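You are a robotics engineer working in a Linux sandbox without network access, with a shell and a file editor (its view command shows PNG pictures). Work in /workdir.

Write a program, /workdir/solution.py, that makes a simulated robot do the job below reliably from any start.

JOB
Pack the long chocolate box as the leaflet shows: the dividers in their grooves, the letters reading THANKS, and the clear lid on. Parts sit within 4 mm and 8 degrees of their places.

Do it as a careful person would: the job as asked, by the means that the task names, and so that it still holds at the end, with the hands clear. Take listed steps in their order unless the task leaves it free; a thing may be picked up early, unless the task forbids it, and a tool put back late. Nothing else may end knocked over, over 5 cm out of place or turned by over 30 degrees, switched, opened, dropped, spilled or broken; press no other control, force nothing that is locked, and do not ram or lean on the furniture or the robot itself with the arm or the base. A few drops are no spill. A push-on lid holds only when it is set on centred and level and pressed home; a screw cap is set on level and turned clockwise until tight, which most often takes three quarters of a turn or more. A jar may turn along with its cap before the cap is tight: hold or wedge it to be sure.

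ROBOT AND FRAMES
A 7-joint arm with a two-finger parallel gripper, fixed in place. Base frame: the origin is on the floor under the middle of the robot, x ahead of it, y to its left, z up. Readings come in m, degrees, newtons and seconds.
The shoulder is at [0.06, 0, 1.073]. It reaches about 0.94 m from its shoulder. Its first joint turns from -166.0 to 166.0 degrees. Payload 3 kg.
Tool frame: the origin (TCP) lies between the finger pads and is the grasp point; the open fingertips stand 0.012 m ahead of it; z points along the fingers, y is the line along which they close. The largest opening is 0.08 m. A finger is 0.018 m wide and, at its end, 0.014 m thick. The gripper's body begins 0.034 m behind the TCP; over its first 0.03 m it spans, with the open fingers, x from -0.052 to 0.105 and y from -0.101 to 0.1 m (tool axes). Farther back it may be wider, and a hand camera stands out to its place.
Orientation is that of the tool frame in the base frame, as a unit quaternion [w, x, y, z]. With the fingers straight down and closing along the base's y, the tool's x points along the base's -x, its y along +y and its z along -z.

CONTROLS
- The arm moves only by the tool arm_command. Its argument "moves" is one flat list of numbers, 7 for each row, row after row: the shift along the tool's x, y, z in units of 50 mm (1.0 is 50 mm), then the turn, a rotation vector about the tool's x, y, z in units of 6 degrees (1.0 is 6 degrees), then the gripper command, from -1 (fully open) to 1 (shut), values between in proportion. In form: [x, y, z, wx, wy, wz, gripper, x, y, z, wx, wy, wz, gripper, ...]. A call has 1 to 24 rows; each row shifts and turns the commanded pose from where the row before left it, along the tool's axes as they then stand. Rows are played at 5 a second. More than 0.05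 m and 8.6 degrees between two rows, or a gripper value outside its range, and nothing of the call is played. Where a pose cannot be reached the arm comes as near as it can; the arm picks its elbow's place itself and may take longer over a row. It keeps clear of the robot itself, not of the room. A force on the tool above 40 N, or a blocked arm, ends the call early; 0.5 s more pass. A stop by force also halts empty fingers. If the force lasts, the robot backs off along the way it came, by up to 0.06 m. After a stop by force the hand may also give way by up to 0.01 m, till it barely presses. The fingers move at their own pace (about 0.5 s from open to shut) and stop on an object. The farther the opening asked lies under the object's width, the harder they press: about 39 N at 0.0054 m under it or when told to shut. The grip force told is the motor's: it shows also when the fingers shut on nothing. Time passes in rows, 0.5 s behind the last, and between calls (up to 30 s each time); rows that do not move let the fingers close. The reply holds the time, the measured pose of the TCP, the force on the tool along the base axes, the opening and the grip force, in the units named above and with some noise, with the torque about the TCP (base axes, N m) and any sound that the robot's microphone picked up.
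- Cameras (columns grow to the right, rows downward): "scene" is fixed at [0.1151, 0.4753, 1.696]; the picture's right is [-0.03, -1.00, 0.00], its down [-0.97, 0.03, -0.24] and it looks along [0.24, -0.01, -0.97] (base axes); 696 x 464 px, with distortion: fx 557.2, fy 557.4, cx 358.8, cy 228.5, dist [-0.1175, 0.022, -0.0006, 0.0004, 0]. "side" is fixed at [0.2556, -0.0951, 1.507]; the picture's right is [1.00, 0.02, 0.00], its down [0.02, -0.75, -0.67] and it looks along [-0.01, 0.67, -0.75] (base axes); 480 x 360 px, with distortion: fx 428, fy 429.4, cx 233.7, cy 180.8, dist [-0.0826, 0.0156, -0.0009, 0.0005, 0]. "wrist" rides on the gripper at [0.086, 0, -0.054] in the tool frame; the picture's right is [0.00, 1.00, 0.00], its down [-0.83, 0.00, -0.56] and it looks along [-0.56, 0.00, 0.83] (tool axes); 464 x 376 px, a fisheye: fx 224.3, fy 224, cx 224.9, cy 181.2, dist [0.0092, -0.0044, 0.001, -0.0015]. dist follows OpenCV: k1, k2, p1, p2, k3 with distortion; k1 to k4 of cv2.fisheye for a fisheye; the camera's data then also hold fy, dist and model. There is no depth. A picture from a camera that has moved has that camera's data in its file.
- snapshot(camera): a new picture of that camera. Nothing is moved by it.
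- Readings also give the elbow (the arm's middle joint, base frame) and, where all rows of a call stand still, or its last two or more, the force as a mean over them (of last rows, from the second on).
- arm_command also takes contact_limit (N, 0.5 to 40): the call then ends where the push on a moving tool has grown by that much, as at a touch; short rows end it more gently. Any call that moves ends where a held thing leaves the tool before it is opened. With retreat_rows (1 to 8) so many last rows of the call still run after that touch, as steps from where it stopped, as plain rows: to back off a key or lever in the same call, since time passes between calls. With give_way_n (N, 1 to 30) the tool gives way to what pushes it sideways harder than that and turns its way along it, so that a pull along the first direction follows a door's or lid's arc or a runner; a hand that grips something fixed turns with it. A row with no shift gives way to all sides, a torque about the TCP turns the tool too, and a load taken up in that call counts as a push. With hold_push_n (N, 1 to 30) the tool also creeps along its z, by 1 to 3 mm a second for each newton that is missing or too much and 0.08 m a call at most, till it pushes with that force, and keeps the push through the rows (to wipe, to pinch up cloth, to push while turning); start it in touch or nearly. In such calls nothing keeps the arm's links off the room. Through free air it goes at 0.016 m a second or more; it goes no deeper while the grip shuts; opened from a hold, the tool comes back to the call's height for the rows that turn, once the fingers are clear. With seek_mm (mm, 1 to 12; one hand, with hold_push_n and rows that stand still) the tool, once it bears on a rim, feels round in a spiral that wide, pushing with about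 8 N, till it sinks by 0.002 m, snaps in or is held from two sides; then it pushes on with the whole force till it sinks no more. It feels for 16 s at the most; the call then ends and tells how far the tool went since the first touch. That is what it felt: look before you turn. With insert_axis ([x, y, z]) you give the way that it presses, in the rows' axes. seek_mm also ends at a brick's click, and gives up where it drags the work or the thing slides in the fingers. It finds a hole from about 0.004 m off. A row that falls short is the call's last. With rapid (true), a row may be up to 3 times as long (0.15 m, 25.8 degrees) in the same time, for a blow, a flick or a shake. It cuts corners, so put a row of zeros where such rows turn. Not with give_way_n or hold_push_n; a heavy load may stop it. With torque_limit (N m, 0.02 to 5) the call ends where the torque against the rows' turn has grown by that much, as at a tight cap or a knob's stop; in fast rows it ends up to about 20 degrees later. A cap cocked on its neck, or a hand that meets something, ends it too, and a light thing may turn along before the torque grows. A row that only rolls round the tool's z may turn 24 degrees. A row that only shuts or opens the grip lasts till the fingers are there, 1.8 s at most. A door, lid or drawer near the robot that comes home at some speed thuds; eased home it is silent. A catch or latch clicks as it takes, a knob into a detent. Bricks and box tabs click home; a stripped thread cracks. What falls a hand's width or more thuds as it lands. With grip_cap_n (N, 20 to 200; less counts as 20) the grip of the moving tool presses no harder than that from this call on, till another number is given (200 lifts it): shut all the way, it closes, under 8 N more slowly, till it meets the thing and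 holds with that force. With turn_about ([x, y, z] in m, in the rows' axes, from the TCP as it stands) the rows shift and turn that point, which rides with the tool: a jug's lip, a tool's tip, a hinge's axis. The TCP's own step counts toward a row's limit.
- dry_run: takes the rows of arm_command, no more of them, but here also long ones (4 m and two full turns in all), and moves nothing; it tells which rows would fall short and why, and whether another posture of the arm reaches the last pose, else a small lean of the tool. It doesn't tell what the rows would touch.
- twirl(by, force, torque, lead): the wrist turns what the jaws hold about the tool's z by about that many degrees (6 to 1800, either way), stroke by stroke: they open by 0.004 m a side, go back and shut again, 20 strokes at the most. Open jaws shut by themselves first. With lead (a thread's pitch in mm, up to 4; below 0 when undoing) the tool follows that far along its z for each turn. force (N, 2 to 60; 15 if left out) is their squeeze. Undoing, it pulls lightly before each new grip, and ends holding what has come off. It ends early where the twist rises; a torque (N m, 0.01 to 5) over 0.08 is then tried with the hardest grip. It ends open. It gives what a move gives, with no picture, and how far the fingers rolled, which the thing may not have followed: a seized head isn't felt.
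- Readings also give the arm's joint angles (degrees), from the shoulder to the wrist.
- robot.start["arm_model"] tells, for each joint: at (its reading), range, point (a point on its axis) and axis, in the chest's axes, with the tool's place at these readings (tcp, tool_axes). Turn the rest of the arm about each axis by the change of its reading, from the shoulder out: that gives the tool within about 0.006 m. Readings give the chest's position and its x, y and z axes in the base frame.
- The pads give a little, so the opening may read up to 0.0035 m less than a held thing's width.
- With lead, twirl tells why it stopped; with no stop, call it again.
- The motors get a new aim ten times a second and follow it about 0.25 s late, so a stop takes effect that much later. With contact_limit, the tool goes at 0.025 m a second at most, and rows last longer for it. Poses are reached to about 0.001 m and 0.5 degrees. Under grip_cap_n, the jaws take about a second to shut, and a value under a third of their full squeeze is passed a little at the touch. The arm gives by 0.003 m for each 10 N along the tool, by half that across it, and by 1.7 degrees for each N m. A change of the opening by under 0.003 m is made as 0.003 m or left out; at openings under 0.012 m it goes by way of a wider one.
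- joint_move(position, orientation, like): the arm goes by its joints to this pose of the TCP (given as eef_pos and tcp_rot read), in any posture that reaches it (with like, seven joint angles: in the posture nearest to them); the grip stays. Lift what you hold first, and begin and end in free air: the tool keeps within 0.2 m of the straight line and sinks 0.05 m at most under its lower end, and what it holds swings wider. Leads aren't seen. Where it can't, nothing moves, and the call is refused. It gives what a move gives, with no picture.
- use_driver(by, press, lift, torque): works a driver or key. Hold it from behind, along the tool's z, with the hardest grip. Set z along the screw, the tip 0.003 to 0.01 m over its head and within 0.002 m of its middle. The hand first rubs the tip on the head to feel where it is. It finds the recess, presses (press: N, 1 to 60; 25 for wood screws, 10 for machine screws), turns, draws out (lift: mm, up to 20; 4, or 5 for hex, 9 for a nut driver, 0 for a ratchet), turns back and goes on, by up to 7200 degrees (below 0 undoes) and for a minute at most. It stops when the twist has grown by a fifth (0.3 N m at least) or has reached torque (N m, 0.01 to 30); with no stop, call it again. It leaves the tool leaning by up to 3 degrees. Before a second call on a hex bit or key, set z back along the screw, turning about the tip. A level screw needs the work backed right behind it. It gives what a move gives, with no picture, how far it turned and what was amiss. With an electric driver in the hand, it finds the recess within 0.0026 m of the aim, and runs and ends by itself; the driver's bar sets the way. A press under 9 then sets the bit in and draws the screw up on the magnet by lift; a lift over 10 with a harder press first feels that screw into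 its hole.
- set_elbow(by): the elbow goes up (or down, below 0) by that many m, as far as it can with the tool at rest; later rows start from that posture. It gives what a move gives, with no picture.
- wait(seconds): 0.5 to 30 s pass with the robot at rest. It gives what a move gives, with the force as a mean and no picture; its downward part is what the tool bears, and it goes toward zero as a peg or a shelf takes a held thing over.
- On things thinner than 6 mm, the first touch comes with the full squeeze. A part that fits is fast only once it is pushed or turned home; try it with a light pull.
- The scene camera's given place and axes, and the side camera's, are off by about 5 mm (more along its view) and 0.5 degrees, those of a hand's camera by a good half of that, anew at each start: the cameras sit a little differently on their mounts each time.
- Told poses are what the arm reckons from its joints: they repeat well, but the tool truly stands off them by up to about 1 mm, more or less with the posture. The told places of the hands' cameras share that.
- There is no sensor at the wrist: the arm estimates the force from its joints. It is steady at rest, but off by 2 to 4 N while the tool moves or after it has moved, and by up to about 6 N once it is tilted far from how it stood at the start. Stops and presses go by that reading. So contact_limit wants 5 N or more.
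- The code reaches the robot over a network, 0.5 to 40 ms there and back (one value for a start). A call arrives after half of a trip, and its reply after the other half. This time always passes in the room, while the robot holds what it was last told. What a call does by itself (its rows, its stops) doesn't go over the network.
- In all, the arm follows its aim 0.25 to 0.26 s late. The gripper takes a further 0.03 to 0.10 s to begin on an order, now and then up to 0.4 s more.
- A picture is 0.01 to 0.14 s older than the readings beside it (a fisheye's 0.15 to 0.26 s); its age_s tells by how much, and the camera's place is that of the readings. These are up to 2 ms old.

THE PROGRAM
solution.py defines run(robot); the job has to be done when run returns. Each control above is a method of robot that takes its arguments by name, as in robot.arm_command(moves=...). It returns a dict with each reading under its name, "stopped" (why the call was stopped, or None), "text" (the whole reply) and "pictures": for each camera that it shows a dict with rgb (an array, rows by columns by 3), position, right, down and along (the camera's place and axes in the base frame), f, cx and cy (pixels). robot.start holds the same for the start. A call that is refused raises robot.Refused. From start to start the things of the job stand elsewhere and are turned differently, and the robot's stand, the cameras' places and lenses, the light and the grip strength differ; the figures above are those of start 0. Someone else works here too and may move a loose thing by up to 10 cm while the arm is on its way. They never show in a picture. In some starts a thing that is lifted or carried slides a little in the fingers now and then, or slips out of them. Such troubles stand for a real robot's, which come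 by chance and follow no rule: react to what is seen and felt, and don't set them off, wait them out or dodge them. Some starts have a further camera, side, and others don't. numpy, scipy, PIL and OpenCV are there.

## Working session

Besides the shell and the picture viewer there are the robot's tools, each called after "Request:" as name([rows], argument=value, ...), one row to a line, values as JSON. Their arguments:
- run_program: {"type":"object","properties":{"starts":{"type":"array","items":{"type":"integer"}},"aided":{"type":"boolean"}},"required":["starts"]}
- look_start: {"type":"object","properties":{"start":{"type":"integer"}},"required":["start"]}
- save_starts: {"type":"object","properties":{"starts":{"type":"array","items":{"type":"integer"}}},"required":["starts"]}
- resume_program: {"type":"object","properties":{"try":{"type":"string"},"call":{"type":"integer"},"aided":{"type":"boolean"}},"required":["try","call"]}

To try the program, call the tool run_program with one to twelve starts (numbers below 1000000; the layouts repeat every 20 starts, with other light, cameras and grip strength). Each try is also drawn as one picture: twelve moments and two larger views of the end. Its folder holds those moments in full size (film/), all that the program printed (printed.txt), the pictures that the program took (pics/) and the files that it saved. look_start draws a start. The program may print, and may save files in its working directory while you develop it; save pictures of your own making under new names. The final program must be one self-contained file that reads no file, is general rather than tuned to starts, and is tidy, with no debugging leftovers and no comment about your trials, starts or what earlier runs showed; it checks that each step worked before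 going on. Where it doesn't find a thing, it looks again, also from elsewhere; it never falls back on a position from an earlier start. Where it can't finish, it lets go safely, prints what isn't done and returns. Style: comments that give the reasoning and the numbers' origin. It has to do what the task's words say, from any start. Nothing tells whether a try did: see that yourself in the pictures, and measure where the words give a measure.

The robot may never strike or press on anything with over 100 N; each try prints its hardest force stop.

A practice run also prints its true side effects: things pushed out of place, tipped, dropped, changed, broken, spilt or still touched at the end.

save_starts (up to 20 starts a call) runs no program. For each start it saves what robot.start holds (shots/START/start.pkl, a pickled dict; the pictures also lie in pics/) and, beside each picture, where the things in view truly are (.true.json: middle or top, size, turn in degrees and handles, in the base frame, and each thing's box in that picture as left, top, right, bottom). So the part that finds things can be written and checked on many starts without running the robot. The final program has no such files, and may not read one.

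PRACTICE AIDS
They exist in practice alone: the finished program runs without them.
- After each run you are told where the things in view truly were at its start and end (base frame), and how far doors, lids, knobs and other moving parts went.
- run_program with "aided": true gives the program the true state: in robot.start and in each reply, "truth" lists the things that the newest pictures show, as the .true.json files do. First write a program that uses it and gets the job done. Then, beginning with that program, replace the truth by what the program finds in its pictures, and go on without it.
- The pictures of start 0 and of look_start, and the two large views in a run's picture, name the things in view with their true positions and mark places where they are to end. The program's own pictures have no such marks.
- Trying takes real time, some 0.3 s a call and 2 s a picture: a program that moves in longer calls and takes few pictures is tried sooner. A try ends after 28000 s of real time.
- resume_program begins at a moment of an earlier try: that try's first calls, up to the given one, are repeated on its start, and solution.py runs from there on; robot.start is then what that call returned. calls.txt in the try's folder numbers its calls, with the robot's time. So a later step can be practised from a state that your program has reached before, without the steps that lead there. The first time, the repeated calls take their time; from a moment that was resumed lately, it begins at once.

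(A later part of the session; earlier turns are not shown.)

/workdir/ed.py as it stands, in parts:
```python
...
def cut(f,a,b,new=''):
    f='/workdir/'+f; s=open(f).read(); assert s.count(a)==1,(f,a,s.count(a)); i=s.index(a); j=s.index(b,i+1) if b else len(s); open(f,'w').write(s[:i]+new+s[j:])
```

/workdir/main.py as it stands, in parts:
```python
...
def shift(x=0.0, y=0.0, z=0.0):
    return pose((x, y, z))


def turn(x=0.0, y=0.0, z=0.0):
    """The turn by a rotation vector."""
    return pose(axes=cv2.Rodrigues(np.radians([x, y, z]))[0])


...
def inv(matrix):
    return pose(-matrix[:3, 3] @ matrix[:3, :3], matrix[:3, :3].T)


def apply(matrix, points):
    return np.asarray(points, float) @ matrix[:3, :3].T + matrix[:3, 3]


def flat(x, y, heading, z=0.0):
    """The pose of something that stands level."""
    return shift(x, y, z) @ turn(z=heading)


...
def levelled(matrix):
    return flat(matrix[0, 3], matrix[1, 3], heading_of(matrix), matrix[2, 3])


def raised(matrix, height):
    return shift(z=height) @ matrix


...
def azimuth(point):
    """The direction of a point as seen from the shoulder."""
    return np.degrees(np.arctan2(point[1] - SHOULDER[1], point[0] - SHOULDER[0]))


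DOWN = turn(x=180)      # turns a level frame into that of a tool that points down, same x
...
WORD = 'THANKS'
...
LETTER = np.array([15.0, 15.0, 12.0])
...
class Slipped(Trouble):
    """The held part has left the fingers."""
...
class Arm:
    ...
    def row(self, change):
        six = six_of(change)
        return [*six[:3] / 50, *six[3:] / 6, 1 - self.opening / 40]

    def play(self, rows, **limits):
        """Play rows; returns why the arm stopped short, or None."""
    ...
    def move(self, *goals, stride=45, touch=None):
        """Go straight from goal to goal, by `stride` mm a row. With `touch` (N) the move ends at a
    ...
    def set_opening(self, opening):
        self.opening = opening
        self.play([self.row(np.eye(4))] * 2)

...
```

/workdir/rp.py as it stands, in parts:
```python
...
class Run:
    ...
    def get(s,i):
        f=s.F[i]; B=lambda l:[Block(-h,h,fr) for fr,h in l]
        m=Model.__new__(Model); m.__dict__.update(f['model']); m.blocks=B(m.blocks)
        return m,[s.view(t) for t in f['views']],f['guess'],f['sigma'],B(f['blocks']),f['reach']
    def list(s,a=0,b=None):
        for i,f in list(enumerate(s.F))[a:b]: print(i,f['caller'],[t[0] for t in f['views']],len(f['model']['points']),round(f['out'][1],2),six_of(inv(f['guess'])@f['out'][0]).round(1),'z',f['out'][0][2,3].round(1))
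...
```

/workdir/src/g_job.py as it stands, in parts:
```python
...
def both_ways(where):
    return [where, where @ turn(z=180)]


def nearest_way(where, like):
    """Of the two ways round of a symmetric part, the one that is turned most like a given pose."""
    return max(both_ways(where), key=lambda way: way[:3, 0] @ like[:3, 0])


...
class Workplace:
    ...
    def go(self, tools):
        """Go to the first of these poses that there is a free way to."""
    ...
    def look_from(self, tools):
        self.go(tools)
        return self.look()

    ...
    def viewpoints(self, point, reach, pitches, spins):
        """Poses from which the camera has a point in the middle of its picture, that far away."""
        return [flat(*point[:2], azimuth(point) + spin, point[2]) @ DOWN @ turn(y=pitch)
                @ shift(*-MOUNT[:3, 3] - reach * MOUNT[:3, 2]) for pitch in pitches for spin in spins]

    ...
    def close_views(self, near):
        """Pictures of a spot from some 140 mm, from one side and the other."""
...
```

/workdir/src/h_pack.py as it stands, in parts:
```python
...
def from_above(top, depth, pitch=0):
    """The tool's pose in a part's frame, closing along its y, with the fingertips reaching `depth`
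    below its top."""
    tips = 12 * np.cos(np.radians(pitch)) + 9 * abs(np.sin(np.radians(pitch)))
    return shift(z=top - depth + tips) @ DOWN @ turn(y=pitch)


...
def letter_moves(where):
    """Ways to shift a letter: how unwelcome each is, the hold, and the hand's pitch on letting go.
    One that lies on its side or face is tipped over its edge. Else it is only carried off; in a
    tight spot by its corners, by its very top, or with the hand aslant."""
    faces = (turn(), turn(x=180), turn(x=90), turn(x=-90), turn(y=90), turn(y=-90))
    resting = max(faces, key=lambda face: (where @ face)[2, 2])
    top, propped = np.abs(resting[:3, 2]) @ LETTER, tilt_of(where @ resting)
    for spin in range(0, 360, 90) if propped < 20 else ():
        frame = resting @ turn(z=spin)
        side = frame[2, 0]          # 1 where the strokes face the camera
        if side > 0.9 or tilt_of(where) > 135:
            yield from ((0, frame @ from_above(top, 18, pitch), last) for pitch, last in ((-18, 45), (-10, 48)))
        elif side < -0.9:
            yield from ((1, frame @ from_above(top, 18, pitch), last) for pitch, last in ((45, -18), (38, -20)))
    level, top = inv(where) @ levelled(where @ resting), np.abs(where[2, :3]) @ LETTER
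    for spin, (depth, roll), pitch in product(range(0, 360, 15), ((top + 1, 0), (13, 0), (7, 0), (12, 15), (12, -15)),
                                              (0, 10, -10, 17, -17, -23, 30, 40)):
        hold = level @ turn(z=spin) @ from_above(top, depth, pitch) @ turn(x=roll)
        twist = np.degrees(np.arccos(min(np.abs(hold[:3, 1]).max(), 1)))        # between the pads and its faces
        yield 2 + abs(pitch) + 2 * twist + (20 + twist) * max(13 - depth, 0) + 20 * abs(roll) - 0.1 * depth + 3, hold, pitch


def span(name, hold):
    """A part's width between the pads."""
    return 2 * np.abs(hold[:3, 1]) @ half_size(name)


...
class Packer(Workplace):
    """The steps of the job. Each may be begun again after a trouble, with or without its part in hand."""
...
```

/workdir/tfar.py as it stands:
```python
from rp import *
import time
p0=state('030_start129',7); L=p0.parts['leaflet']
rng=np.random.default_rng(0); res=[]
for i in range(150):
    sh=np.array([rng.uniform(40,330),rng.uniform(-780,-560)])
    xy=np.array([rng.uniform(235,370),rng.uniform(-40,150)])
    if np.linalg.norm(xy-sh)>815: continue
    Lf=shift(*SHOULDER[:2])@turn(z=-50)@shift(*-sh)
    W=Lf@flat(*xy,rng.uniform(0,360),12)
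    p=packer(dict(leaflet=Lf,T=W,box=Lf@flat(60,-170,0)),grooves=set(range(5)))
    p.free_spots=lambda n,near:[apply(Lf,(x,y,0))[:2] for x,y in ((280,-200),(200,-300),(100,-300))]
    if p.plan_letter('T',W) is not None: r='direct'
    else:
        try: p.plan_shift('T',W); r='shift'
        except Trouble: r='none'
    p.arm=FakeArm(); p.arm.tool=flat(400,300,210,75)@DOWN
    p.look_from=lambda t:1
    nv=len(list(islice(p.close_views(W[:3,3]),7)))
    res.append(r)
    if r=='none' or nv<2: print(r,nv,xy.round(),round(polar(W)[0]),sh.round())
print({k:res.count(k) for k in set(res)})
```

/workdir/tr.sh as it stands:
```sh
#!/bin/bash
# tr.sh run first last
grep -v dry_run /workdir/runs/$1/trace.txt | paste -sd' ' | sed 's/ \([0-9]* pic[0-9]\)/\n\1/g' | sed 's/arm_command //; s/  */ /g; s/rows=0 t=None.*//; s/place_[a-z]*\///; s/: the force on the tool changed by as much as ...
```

```bash
cd /workdir && cat > /tmp/e.py <<'EOF'
from ed import *
f='src/h_pack.py'
cut(f,"    level, top = inv(where) @ levelled","def span(name, hold):",'''    level, top = inv(where) @ levelled(where @ resting), np.abs(where[2, :3]) @ LETTER
    for spin, depth, pitch, roll in product(range(0, 360, 15), (top + 1, 12, 7), (0, 10, -10, 17, -17, -23, 30, 40), (0, 15, -15)):
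        hold = level @ turn(z=spin) @ from_above(top, depth, pitch) @ turn(x=roll)
        twist = np.degrees(np.arccos(min(np.abs(hold[:3, 1]).max(), 1)))        # between the pads and its faces
        if depth > 7 or twist < 20:
            yield 2 + abs(pitch) + abs(roll) + 2.5 * twist + (top + 1 - depth) + 100 * (depth == 7), hold, pitch


''')
EOF
python /tmp/e.py && python build.py log; time python tld.py | cut -c1-200 | sed 's/.*||//'; python tfar.py | tail -1
cat > dev/lrec.py <<'EOF'
_NAME=dict(zip(WORD,['pink','yellow','green','blue','orange','purple']),lid='clear')
_ins=Packer.insert; _done=set(); _rng=None; _OUT=[]
def _insert(self,kind,*a,**k):
    global _rng
    p=self; arm=p.arm; name=p.held
    if _rng is None: _rng=np.random.default_rng(int(abs(p.parts['box'][0,3])*10))
    rng=_rng
    if kind=='divider' or name in _done: return _ins(self,kind,*a,**k)
    _done.add(name)
    if kind=='lid':
        b=nearest_way(p.parts['box'],arm.tool@p.grip)
        p.go(w@flat(rng.uniform(-50,50),rng.uniform(-15,15),rng.uniform(-25,25),69)@inv(p.grip) for w in both_ways(b)*4)
    else:
        what='rack' if rng.random()<.15 else 'box'
        at=(p.parts['rack']@shift(rng.uniform(-20,20),rng.uniform(-70,70)) if what=='rack' else p.parts['box']@shift(rng.uniform(-100,100),rng.uniform(-15,15)))[:2,3]
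        p.go(flat(*at,azimuth(at)+s,76)@DOWN for s in rng.uniform(120,330,8))
    d=rng.normal(size=2)*6; arm.opening=arm.width+14
    arm.play([arm.row(shift(*d))]*2+[arm.row(np.eye(4))]*2); arm.origin=arm.tool
    T=[t for t in p.robot._r.snapshot(camera='scene')['truth'] if t['name'].startswith(_NAME[name])]
    print('DROP',name,[(apply(inv(p.parts['box']),np.array(t['centre'])*1e3-(0,0,720)).round().tolist(),t.get('tilt')) for t in T],_CALL[0])
    if kind=='lid':
        p.held=None; arm.move(raised(arm.tool,15)); arm.set_opening(80); c=p.parts['box'][:3,3]; V=[]
        for spins in ((210,180,250,290),(150,180,110)): V.append(p.look_from(p.viewpoints(c,270,(15,0,35),spins)))
        V+=list(islice(p.close_views(c),3))
        T=[t for t in p.robot.snapshot(camera='wrist')['truth'] if t['name'].startswith('clear')]
        _pk.dump(dict(views=[(v.picture,v.mount) for v in V],truth=T,parts=dict(p.parts)),open('lid.pkl','wb')); print(T)
        raise SystemExit
    arm.width=0
    raise Slipped('forced')
Packer.insert=_insert
_r2=_run
def _run(robot):
    try: _r2(robot)
    except SystemExit: pass
EOF
python build.py log lrec
```

```text
 aloft True tips 22 c 30 top 54 lean 18 head 23 span 37 ax [0.98 0.16 0.13] 20 [array([-3.,  5.])]
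 aloft True tips 37 c 28 top 49 lean 0 head 91 span 25 ax [0.   0.03 1.  ] 20 [array([3., 0.])]
 aloft True tips 35 c 25 top 47 lean 0 head -83 span 27 ax [0.05 0.04 1.  ] 20 [array([-4.,  5.])]
 aloft True tips 23 c 23 top 42 lean 15 head -88 span 38 ax [0.97 0.16 0.18] 20 [array([-1.,  5.])]
 aloft True tips 21 c 29 top 51 lean 15 head -37 span 34 ax [0.09 0.99 0.05] 20 [array([0., 5.])]
 aloft True tips 23 c 24 top 41 lean 0 head -94 span 31 ax [0.   1.   0.03] 20 [array([ 2., -2.])]
 aloft True tips 37 c 34 top 57 lean 15 head -18 span 31 ax [1.   0.01 0.01] 20 [array([-2.,  1.]), array([  -4., -102.])]
 aloft True tips 35 c 25 top 47 lean 0 head -90 span 27 ax [0.05 0.04 1.  ] 20 [array([-4., -1.])]
 aloft True tips 36 c 28 top 48 lean 0 head -91 span 24 ax [0. 0. 1.] 20 [array([12.,  0.])]
 aloft True tips 19 c 19 top 39 lean 15 head -91 span 40 ax [0.96 0.22 0.18] 20 [array([4., 4.])]
 aloft True tips 20 c 23 top 38 lean 18 head 94 span 30 ax [1. 0. 0.] 16 [array([ 1., -2.])]
 aloft True tips 41 c 42 top 54 lean 0 head -129 span 30 ax [0. 1. 0.] 20 [array([ 1., -4.])]
 aloft True tips 35 c 25 top 47 lean 0 head -87 span 25 ax [0.03 0.02 1.  ] 20 [array([ 3., -0.]), array([70., 85.])]
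 aloft True tips 24 c 25 top 43 lean 0 head -81 span 31 ax [0.   1.   0.03] 20 [array([-2., -0.])]
 aloft True tips 23 c 24 top 41 lean 0 head -61 span 33 ax [1.   0.02 0.09] 20 [array([3., 3.])]
 aloft True tips 34 c 25 top 46 lean 0 head 88 span 25 ax [0.01 0.01 1.  ] 20 [array([-3.,  4.])]
 aloft True tips 41 c 42 top 54 lean 0 head -55 span 30 ax [1. 0. 0.] 20 [array([-5.,  5.])]
 aloft True tips 23 c 31 top 54 lean 15 head -23 span 36 ax [0.98 0.13 0.12] 20 [array([ 3., -2.])]
{'direct': 56, 'shift': 54, 'none': 7}
real	0m34.841s
user	0m36.136s
sys	0m0.830s
```

Request:
run_program(starts=[149,144,146,156], aided=true)

```text
start 149: the program ran to its end; ended at 1333 s after 1252 calls; force stops 8, the hardest at 127 N; side effects: wafer carton was pushed out of place; picture: runs/031_start149/film.png
truly, at the start (base frame, m): long chocolate box middle [0.255, 0.561, 0.729], turned -51.0 degrees; card divider middle [0.021, 0.622, 0.743], turned -61.0 degrees; card divider middle [0.052, 0.639, 0.743], turned -61.0 degrees; card divider middle [0.084, 0.656, 0.743], turned -61.0 degrees; card divider middle [0.116, 0.674, 0.743], turned -61.0 degrees; card divider middle [0.147, 0.691, 0.743], turned -61.0 degrees; pink letter chocolate middle [0.631, 0.561, 0.732], turned 57.0 degrees; yellow letter chocolate middle [0.151, 0.459, 0.732], turned -134.0 degrees; green letter chocolate middle [0.484, 0.472, 0.74], turned 132.0 degrees; blue letter chocolate middle [0.277, 0.319, 0.732], turned 69.0 degrees; orange letter chocolate middle [0.231, 0.389, 0.732], turned 27.0 degrees; purple letter chocolate middle [0.441, 0.443, 0.74], turned 95.0 degrees; clear chocolate box lid middle [0.315, 0.629, 0.736], turned -40.0 degrees; divider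 rack middle [0.084, 0.656, 0.729], turned -61.0 degrees
truly, at the end (base frame, m): long chocolate box middle [0.253, 0.561, 0.729], turned -49.0 degrees; card divider middle [0.208, 0.615, 0.737], turned -139.0 degrees; card divider middle [0.231, 0.588, 0.737], turned -139.0 degrees; card divider middle [0.253, 0.561, 0.737], turned -140.0 degrees; card divider middle [0.277, 0.533, 0.737], turned -139.0 degrees; card divider middle [0.299, 0.506, 0.737], turned -140.0 degrees; pink letter chocolate middle [0.196, 0.628, 0.736], turned -49.0 degrees; yellow letter chocolate middle [0.219, 0.602, 0.736], turned 130.0 degrees; green letter chocolate middle [0.242, 0.574, 0.736], turned -48.0 degrees; blue letter chocolate middle [0.265, 0.547, 0.736], turned -49.0 degrees; orange letter chocolate middle [0.288, 0.52, 0.736], turned -50.0 degrees; purple letter chocolate middle [0.311, 0.493, 0.736], turned 130.0 degrees; clear chocolate box lid middle [0.361, 0.589, 0.736], turned -57.0 degrees; setting board middle [0.452, 0.377, 0.724], turned -52.0 degrees; divider rack middle [0.088, 0.666, 0.729], turned -61.0 degrees; chocolate leaflet middle [0.406, 0.766, 0.853], turned -49.0 degrees
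truly, parts that move: top small-parts cabinet drawer slides from 0 (shut) to 315 (open) mm: 0 at the start, 0 to 0 on the way, 0 at the end
DROP T [([35.0, 57.0, 15.0], 90)] 174
Trouble: forced.
DROP H [([-16.0, 4.0, 20.0], 90)] 290
Trouble: forced.
DROP A [([-13.0, 0.0, 25.0], 90)] 423
Trouble: forced.
DROP N [([-183.0, -14.0, 31.0], 32)] 531
Trouble: forced.
Trouble: the fingers did not get the N.
Trouble: the fingers did not get the N.
Trouble: the fingers did not get the N.
DROP K [([99.0, -14.0, 30.0], 0)] 742
Trouble: forced.
Trouble: the K is not to be seen.
Trouble: the K is not to be seen.
Trouble: the arm stopped: stopped in row 9: the force on the tool passed its limit at 40 N (the readings are from after the stop); the commanded pose is now the measured one.
Trouble: the arm stopped: stopped in row 2: the force on the tool passed its limit at 40 N (the readings are from after the stop); the commanded pose is now the measured one.
Trouble: the arm stopped: stopped in row 2: the force on the tool passed its limit at 62 N (the readings are from after the stop); the commanded pose is now the measured one.
Trouble: the arm stopped: stopped in row 2: the force on the tool passed its limit at 40 N (the readings are from after the stop); the commanded pose is now the measured one.
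DROP S [([31.0, -8.0, 42.0], 2)] 838
Trouble: forced.
Trouble: the S is not to be seen.
Trouble: the S did not go in.
Trouble: the S did not go in.
Trouble: the S did not go in.
Trouble: the S did not go in.
Trouble: the S did not go in.
Trouble: the arm stopped: stopped in row 4: the force on the tool passed its limit at 101 N (the readings are from after the stop); the commanded pose is now the measured one.
Trouble: the arm stopped: stopped in row 4: the force on the tool passed its limit at 127 N (the readings are from after the stop); the commanded pose is now the measured one.
Trouble: the arm stopped: stopped in row 4: the force on the tool passed its limit at 76 N (the readings are from after the stop); the commanded pose is now the measured one.
Trouble: the arm stopped: stopped in row 4: the force on the tool passed its limit at 56 N (the readings are from after the stop); the commanded pose is now the measured one.
Trouble: the K is not to be seen.
Trouble: the lid is not to be seen.
DROP lid [([51.0, 101.0, 17.0], 180)] 1227
[{'name': 'clear chocolate box lid', 'centre': [0.361, 0.589, 0.736], 'size': [0.222, 0.05, 0.032], 'yaw': -57.0, 'tilt': 180, 'foot_top_z': [0.72, 0.752]}]

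start 144: the program ran to its end; ended at 1434 s after 5099 calls; force stops 1, the hardest at 40 N; side effects: none; picture: runs/031_start144/film.png
truly, at the start (base frame, m): long chocolate box middle [0.419, 0.15, 0.729], turned -42.0 degrees; card divider middle [0.391, 0.324, 0.743], turned -92.0 degrees; card divider middle [0.427, 0.323, 0.743], turned -92.0 degrees; card divider middle [0.463, 0.322, 0.743], turned -92.0 degrees; card divider middle [0.499, 0.32, 0.743], turned -92.0 degrees; card divider middle [0.535, 0.319, 0.743], turned -92.0 degrees; pink letter chocolate middle [0.522, -0.034, 0.732], turned -86.0 degrees; yellow letter chocolate middle [0.396, -0.227, 0.737], turned 162.0 degrees; green letter chocolate middle [0.33, -0.177, 0.732], turned -90.0 degrees; blue letter chocolate middle [0.595, -0.068, 0.732], turned 64.0 degrees; orange letter chocolate middle [0.409, 0.013, 0.732], turned 148.0 degrees; purple letter chocolate middle [0.446, -0.111, 0.74], turned -152.0 degrees; clear chocolate box lid middle [0.589, 0.09, 0.736], turned -90.0 degrees; setting board middle [0.465, -0.145, 0.724], turned -90.0 degrees; chocolate leaflet middle [0.745, 0.056, 0.853], turned -92.0 degrees
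truly, at the end (base frame, m): long chocolate box middle [0.406, 0.188, 0.729], turned -45.0 degrees; card divider middle [0.355, 0.238, 0.737], turned -135.0 degrees; card divider middle [0.381, 0.213, 0.737], turned -135.0 degrees; card divider middle [0.407, 0.188, 0.737], turned -135.0 degrees; card divider middle [0.432, 0.162, 0.737], turned -135.0 degrees; card divider middle [0.457, 0.137, 0.737], turned -135.0 degrees; pink letter chocolate middle [0.344, 0.25, 0.736], turned -45.0 degrees; yellow letter chocolate middle [0.369, 0.226, 0.736], turned -44.0 degrees; green letter chocolate middle [0.395, 0.2, 0.736], turned -45.0 degrees; blue letter chocolate middle [0.418, 0.174, 0.736], turned 135.0 degrees; orange letter chocolate middle [0.444, 0.15, 0.736], turned -46.0 degrees; purple letter chocolate middle [0.469, 0.125, 0.736], turned 135.0 degrees; clear chocolate box lid middle [0.432, 0.248, 0.751], turned -30.0 degrees; divider rack middle [0.463, 0.322, 0.729], turned -93.0 degrees; setting board middle [0.465, -0.145, 0.724], turned -90.0 degrees; chocolate leaflet middle [0.745, 0.056, 0.853], turned -92.0 degrees
truly, parts that move: top small-parts cabinet drawer slides from 0 (shut) to 315 (open) mm: 0 at the start, 0 to 0 on the way, 0 at the end
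DROP T [([-20.0, 8.0, 35.0], 34)] 152
Trouble: forced.
Trouble: the T is not to be seen.
Trouble: the fingers did not get the T.
Trouble: there is no free way.
Trouble: there is no free way.
Trouble: there is no free way.
Trouble: there is no free way.
Trouble: there is no free way.
Trouble: there is no free way.
Trouble: there is no free way.
Trouble: there is no free way.
Trouble: there is no free way.
Trouble: there is no free way.
Trouble: there is no free way.
Trouble: there is no free way.
Trouble: the box is not to be seen.
Trouble: there is no free way.
Trouble: the box is not to be seen.
Trouble: there is no free way.
Trouble: the box is not to be seen.
Trouble: there is no free way.
Trouble: there is no free way.
Trouble: there is no free way.
Trouble: there is no free way.
Trouble: there is no free way.
Trouble: there is no free way.
Trouble: there is no free way.
Trouble: there is no free way.
Trouble: there is no free way.
Trouble: there is no free way.
Trouble: there is no free way.
Trouble: there is no free way.
Trouble: there is no free way.
Trouble: there is no free way.
Trouble: there is no free way.
DROP S [([64.0, -3.0, 30.0], 0)] 4473
Trouble: forced.
Trouble: there is no free way.
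Trouble: the box is not to be seen.
DROP H [([-52.0, -6.0, 34.0], 46)] 4743
Trouble: forced.
DROP N [([-82.0, -7.0, 41.0], 2)] 4876
Trouble: forced.
DROP K [([-7.0, 6.0, 42.0], 2)] 4965
Trouble: forced.
Trouble: the K is not to be seen.
Trouble: the arm stopped: stopped in row 5: the force on the tool passed its limit at 40 N (the readings are from after the stop); the commanded pose is now the measured one.
DROP lid [([-24.0, 61.0, 30.0], 89)] 5075
[{'name': 'clear chocolate box lid', 'centre': [0.432, 0.248, 0.751], 'size': [0.222, 0.05, 0.032], 'yaw': -30.0, 'tilt': 90, 'foot_top_z': [0.72, 0.783]}]

start 146: the program ran to its end; ended at 627 s after 380 calls; force stops 0; side effects: none; picture: runs/031_start146/film.png
truly, at the start (base frame, m): long chocolate box middle [0.535, 0.12, 0.729], turned -90.0 degrees; card divider middle [0.437, 0.369, 0.743], turned -82.0 degrees; card divider middle [0.473, 0.375, 0.743], turned -82.0 degrees; card divider middle [0.509, 0.38, 0.743], turned -82.0 degrees; card divider middle [0.544, 0.385, 0.743], turned -82.0 degrees; card divider middle [0.58, 0.391, 0.743], turned -82.0 degrees; pink letter chocolate middle [0.368, -0.005, 0.732], turned -161.0 degrees; yellow letter chocolate middle [0.4, 0.124, 0.732], turned 81.0 degrees; green letter chocolate middle [0.664, -0.18, 0.736], turned -97.0 degrees; blue letter chocolate middle [0.389, 0.252, 0.732], turned -28.0 degrees; orange letter chocolate middle [0.508, -0.177, 0.735], turned 179.0 degrees; purple letter chocolate middle [0.456, 0.064, 0.732], turned -81.0 degrees; clear chocolate box lid middle [0.633, 0.149, 0.736], turned -76.0 degrees; divider rack middle [0.509, 0.38, 0.729], turned -82.0 degrees
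truly, at the end (base frame, m): long chocolate box middle [0.512, 0.162, 0.729], turned -90.0 degrees; card divider middle [0.512, 0.233, 0.737], turned -179.0 degrees; card divider middle [0.512, 0.198, 0.737], turned 180.0 degrees; card divider middle [0.543, 0.339, 0.727], turned -107.0 degrees; card divider middle [0.546, 0.385, 0.743], turned -82.0 degrees; card divider middle [0.581, 0.39, 0.743], turned -82.0 degrees; pink letter chocolate middle [0.368, -0.005, 0.732], turned -161.0 degrees; yellow letter chocolate middle [0.4, 0.124, 0.732], turned 81.0 degrees; green letter chocolate middle [0.664, -0.18, 0.736], turned -97.0 degrees; blue letter chocolate middle [0.389, 0.252, 0.732], turned -28.0 degrees; orange letter chocolate middle [0.508, -0.177, 0.735], turned 179.0 degrees; purple letter chocolate middle [0.456, 0.064, 0.732], turned -81.0 degrees; clear chocolate box lid middle [0.633, 0.149, 0.736], turned -76.0 degrees; divider rack middle [0.51, 0.38, 0.729], turned -82.0 degrees; chocolate leaflet middle [0.799, 0.12, 0.853], turned -90.0 degrees
truly, parts that move: top small-parts cabinet drawer slides from 0 (shut) to 315 (open) mm: 0 at the start, 0 to 0 on the way, 0 at the end
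Trouble: the part slipped out of the fingers.
Trouble: the fallen divider is not to be seen.
Trouble: the box is not to be seen.
Trouble: the part slipped out of the fingers.
Trouble: there is no way to take the fallen divider.
Trouble: there is no way to take the fallen divider.
Trouble: there is no way to take the fallen divider.
Trouble: there is no way to take the fallen divider.
Trouble: there is no way to take the fallen divider.
Trouble: there is no way to take the fallen divider.
Not done: divider 3, divider 4, divider 5, the letter T, the letter H, the letter A, the letter N, the letter K, the letter S, the lid.

start 156: the program ran to its end; ended at 1049 s after 916 calls; force stops 0; side effects: none; picture: runs/031_start156/film.png
truly, at the start (base frame, m): long chocolate box middle [0.401, -0.257, 0.729], turned -136.0 degrees; card divider middle [0.458, 0.023, 0.743], turned -144.0 degrees; card divider middle [0.479, -0.006, 0.743], turned -144.0 degrees; card divider middle [0.5, -0.035, 0.743], turned -144.0 degrees; card divider middle [0.521, -0.064, 0.743], turned -144.0 degrees; card divider middle [0.542, -0.094, 0.743], turned -144.0 degrees; pink letter chocolate middle [0.176, -0.271, 0.732], turned -7.0 degrees; yellow letter chocolate middle [0.321, -0.239, 0.732], turned -98.0 degrees; green letter chocolate middle [0.226, -0.228, 0.732], turned -35.0 degrees; blue letter chocolate middle [0.347, -0.518, 0.732], turned 13.0 degrees; orange letter chocolate middle [0.403, -0.352, 0.732], turned 140.0 degrees; purple letter chocolate middle [0.334, -0.125, 0.732], turned -16.0 degrees; clear chocolate box lid middle [0.505, -0.334, 0.736], turned -134.0 degrees; divider rack middle [0.5, -0.035, 0.729], turned -144.0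 degrees
truly, at the end (base frame, m): long chocolate box middle [0.403, -0.26, 0.729], turned -136.0 degrees; card divider middle [0.454, -0.211, 0.737], turned 134.0 degrees; card divider middle [0.428, -0.235, 0.737], turned 134.0 degrees; card divider middle [0.403, -0.26, 0.737], turned 134.0 degrees; card divider middle [0.377, -0.285, 0.737], turned 134.0 degrees; card divider middle [0.352, -0.31, 0.737], turned 135.0 degrees; pink letter chocolate middle [0.467, -0.198, 0.736], turned -136.0 degrees; yellow letter chocolate middle [0.441, -0.223, 0.736], turned -135.0 degrees; green letter chocolate middle [0.415, -0.248, 0.736], turned -135.0 degrees; blue letter chocolate middle [0.39, -0.273, 0.736], turned -135.0 degrees; orange letter chocolate middle [0.365, -0.297, 0.736], turned -135.0 degrees; purple letter chocolate middle [0.339, -0.322, 0.736], turned 44.0 degrees; clear chocolate box lid middle [0.414, -0.329, 0.75], turned -144.0 degrees; setting board middle [0.262, -0.396, 0.724], turned -135.0 degrees; divider rack middle [0.498, -0.033, 0.729], turned -144.0 degrees; chocolate leaflet middle [0.593, -0.471, 0.853], turned -135.0 degrees
truly, parts that move: top small-parts cabinet drawer slides from 0 (shut) to 315 (open) mm: 0 at the start, 0 to 0 on the way, 0 at the end
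Trouble: the divider did not go in.
Trouble: the divider did not go in.
DROP T [([-137.0, -45.0, 10.0], 180)] 215
Trouble: forced.
DROP H [([38.0, 8.0, 40.0], 1)] 326
Trouble: forced.
DROP A [([-295.0, -106.0, 14.0], 90)] 405
Trouble: forced.
DROP N [([85.0, -0.0, 17.0], 90)] 481
Trouble: forced.
DROP K [([-225.0, -41.0, 26.0], 63)] 597
Trouble: forced.
Trouble: the K is not to be seen.
DROP S [([-64.0, 5.0, 40.0], 2)] 764
Trouble: forced.
Trouble: the S is not to be seen.
Trouble: the lid is not to be seen.
DROP lid [([40.0, 58.0, 28.0], 90)] 891
[{'name': 'clear chocolate box lid', 'centre': [0.414, -0.329, 0.75], 'size': [0.222, 0.05, 0.032], 'yaw': -144.0, 'tilt': 90, 'foot_top_z': [0.72, 0.779]}]
```

```bash
cd /workdir; grep -n "passed its limit" runs/031_start149/trace.txt runs/031_start144/trace.txt | cut -c1-230; ./tr.sh 031_start149 742 800 | grep -v snapshot | cut -c1-150
```

```text
runs/031_start149/trace.txt:1141:809 pic165 arm_command place_letter/fetch_letter/measure_letter/close_views/look_from/go/move rows=9 t=889.4 p=[0.5473, 0.0989, 0.8267] f=[0.6, 0.0, -1.2] w=0.0801 stopped in row 9: the force on th
runs/031_start149/trace.txt:1145:812 pic165 arm_command place_letter/fetch_letter/measure_letter/close_views/look_from/go/move rows=2 t=891.4 p=[0.5484, 0.0984, 0.8269] f=[1.0, -0.6, 0.5] w=0.0801 stopped in row 2: the force on th
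runs/031_start149/trace.txt:1149:815 pic165 arm_command place_letter/fetch_letter/measure_letter/close_views/look_from/go/move rows=2 t=893.3 p=[0.5753, 0.0901, 0.8256] f=[-3.4, -0.3, 4.9] w=0.0801 stopped in row 2: the force on t
runs/031_start149/trace.txt:1153:818 pic165 arm_command place_letter/fetch_letter/measure_letter/close_views/look_from/go/move rows=2 t=895.0 p=[0.5754, 0.0902, 0.826] f=[-2.1, 0.1, 3.5] w=0.0801 stopped in row 2: the force on the
runs/031_start149/trace.txt:1509:1063 pic211 arm_command place_letter/fetch_letter/measure_letter/close_views/look_from/go/move rows=4 t=1145.2 p=[0.5525, 0.1663, 0.8096] f=[0.4, -1.1, -1.0] w=0.0801 stopped in row 4: the force on
runs/031_start149/trace.txt:1521:1072 pic213 arm_command place_letter/fetch_letter/measure_letter/close_views/look_from/go/move rows=4 t=1150.9 p=[0.5562, 0.1678, 0.809] f=[2.8, 1.1, 0.1] w=0.0801 stopped in row 4: the force on th
runs/031_start149/trace.txt:1533:1081 pic215 arm_command place_letter/fetch_letter/measure_letter/close_views/look_from/go/move rows=4 t=1156.6 p=[0.5552, 0.1675, 0.81] f=[0.5, -0.7, 1.3] w=0.0801 stopped in row 4: the force on th
runs/031_start149/trace.txt:1545:1090 pic217 arm_command place_letter/fetch_letter/measure_letter/close_views/look_from/go/move rows=4 t=1162.5 p=[0.5791, 0.1792, 0.81] f=[-0.8, -1.1, -1.8] w=0.0801 stopped in row 4: the force on 
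runs/031_start144/trace.txt:5446:5047 pic215 arm_command place_lid/fetch_lid/slide_lid/move rows=9 t=1380.0 p=[0.5846, 0.1608, 0.7645] f=[0.9, 0.6, 0.5] w=0.0502 stopped in row 5: the force on the tool passed its limit at 40 N (th
742 pic145 _insert rows=4 t=834.6 p=[0.3064, 0.4909, 0.7969] f=[2.0, -2.0, -0.2] w=0.0432 
743 pic145 recover/release/set_opening rows=2 t=835.7 p=[0.3064, 0.4909, 0.7969] f=[2.1, -2.0, -0.1] w=0.0602 
744 pic145 recover/release/lift rows=3 t=836.8 p=[0.3059, 0.491, 0.8167] f=[0.9, 0.6, -1.0] w=0.0602 miss [-0.5 0. 0.2 0. 0. 0. ]
746 pic145 recover/search/look_from/go rows=13 t=839.9 p=[0.3068, 0.4716, 0.9136] f=[1.4, 0.5, -0.1] w=0.0602 miss [-0.6 0.3 -0.1 0. -0. 0.2]
749 pic146 recover/search/look_from/go rows=10 t=842.5 p=[0.29, 0.4807, 0.9135] f=[3.3, -0.4, -1.4] w=0.0602 miss [-0.7 0.1 0. 0.2 0.2 0.3]
751 pic147 fetch_letter/set_opening rows=2 t=844.1 p=[0.2901, 0.4807, 0.9136] f=[3.1, -0.3, -1.6] w=0.0801 
753 pic147 fetch_letter/measure_letter/close_views/look_from/go rows=9 t=846.5 p=[0.191, 0.3463, 0.8105] f=[1.4, 0.5, -1.5] w=0.0801 miss [-0.2 0.3 -0
756 pic148 fetch_letter/measure_letter/close_views/look_from/go rows=5 t=848.4 p=[0.1078, 0.418, 0.8098] f=[2.2, -1.7, -0.6] w=0.0801 miss [-0.4 0.1 0
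759 pic149 fetch_letter/measure_letter/close_views/look_from/go rows=4 t=850.3 p=[0.1455, 0.2997, 0.8101] f=[0.9, -0.8, -0.2] w=0.0801 miss [-0.2 -0.5
762 pic150 fetch_letter/measure_letter/close_views/look_from/go rows=5 t=852.1 p=[0.069, 0.3652, 0.8098] f=[3.4, -1.5, 1.1] w=0.0801 miss [-0.1 0.2 0.
765 pic151 fetch_letter/measure_letter/close_views/look_from/go rows=5 t=854.4 p=[0.1621, 0.3965, 0.8098] f=[0.1, -0.3, 0.0] w=0.0801 miss [ 0.5 -0.1 
768 pic152 fetch_letter/measure_letter/close_views/look_from/go rows=5 t=856.1 p=[0.179, 0.3849, 0.8106] f=[-0.2, 0.2, -1.1] w=0.0801 miss [-0.5 -0. -
771 pic153 fetch_letter/measure_letter/close_views/look_from/go rows=5 t=857.9 p=[0.0706, 0.4023, 0.8104] f=[2.9, -0.2, -0.4] w=0.0801 miss [-0.1 -0.3
774 pic154 recover/search/look_from/go rows=8 t=860.6 p=[0.1232, 0.3247, 0.9166] f=[1.3, 1.7, -1.4] w=0.0801 miss [-0.1 -0.2 0.1 0.1 -0.1 -0.3]
777 pic155 recover/search/look_from/go rows=11 t=863.4 p=[0.1029, 0.3289, 0.9164] f=[0.6, 0.9, 0.1] w=0.0801 miss [-0.2 0.9 0.2 0.2 -0.2 -0.1]
779 pic156 fetch_letter/set_opening rows=2 t=864.7 p=[0.103, 0.3289, 0.9164] f=[0.9, 1.0, 0.0] w=0.0801 
781 pic156 fetch_letter/measure_letter/close_views/look_from/go rows=15 t=868.2 p=[0.4447, 0.0968, 0.8099] f=[-1.0, -0.2, 0.2] w=0.0801 miss [ 0.2 -0.
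784 pic157 fetch_letter/measure_letter/close_views/look_from/go rows=5 t=870.1 p=[0.4582, 0.2069, 0.8098] f=[1.2, -1.2, -0.7] w=0.0801 miss [ 0.1 0. 0
787 pic158 fetch_letter/measure_letter/close_views/look_from/go rows=4 t=871.8 p=[0.3802, 0.1099, 0.8099] f=[2.7, 0.7, -0.1] w=0.0801 miss [ 0.8 -0.7 
790 pic159 fetch_letter/measure_letter/close_views/look_from/go rows=5 t=873.8 p=[0.3924, 0.2105, 0.8102] f=[1.4, -0.4, -1.1] w=0.0801 miss [ 0.8 0.6 
793 pic160 fetch_letter/measure_letter/close_views/look_from/go rows=5 t=875.7 p=[0.4715, 0.1493, 0.8099] f=[-0.4, -0.5, -1.2] w=0.0801 miss [-0.1 -0.
796 pic161 fetch_letter/measure_letter/close_views/look_from/go rows=5 t=878.3 p=[0.4702, 0.13, 0.8102] f=[1.5, 1.7, -1.6] w=0.0801 miss [ 0.1 0.3 -0.
799 pic162 fetch_letter/measure_letter/close_views/look_from/go rows=5 t=881.0 p=[0.4243, 0.2297, 0.8105] f=[4.3, -2.5, 1.6] w=0.0801 miss [-0.2 0. -0
```

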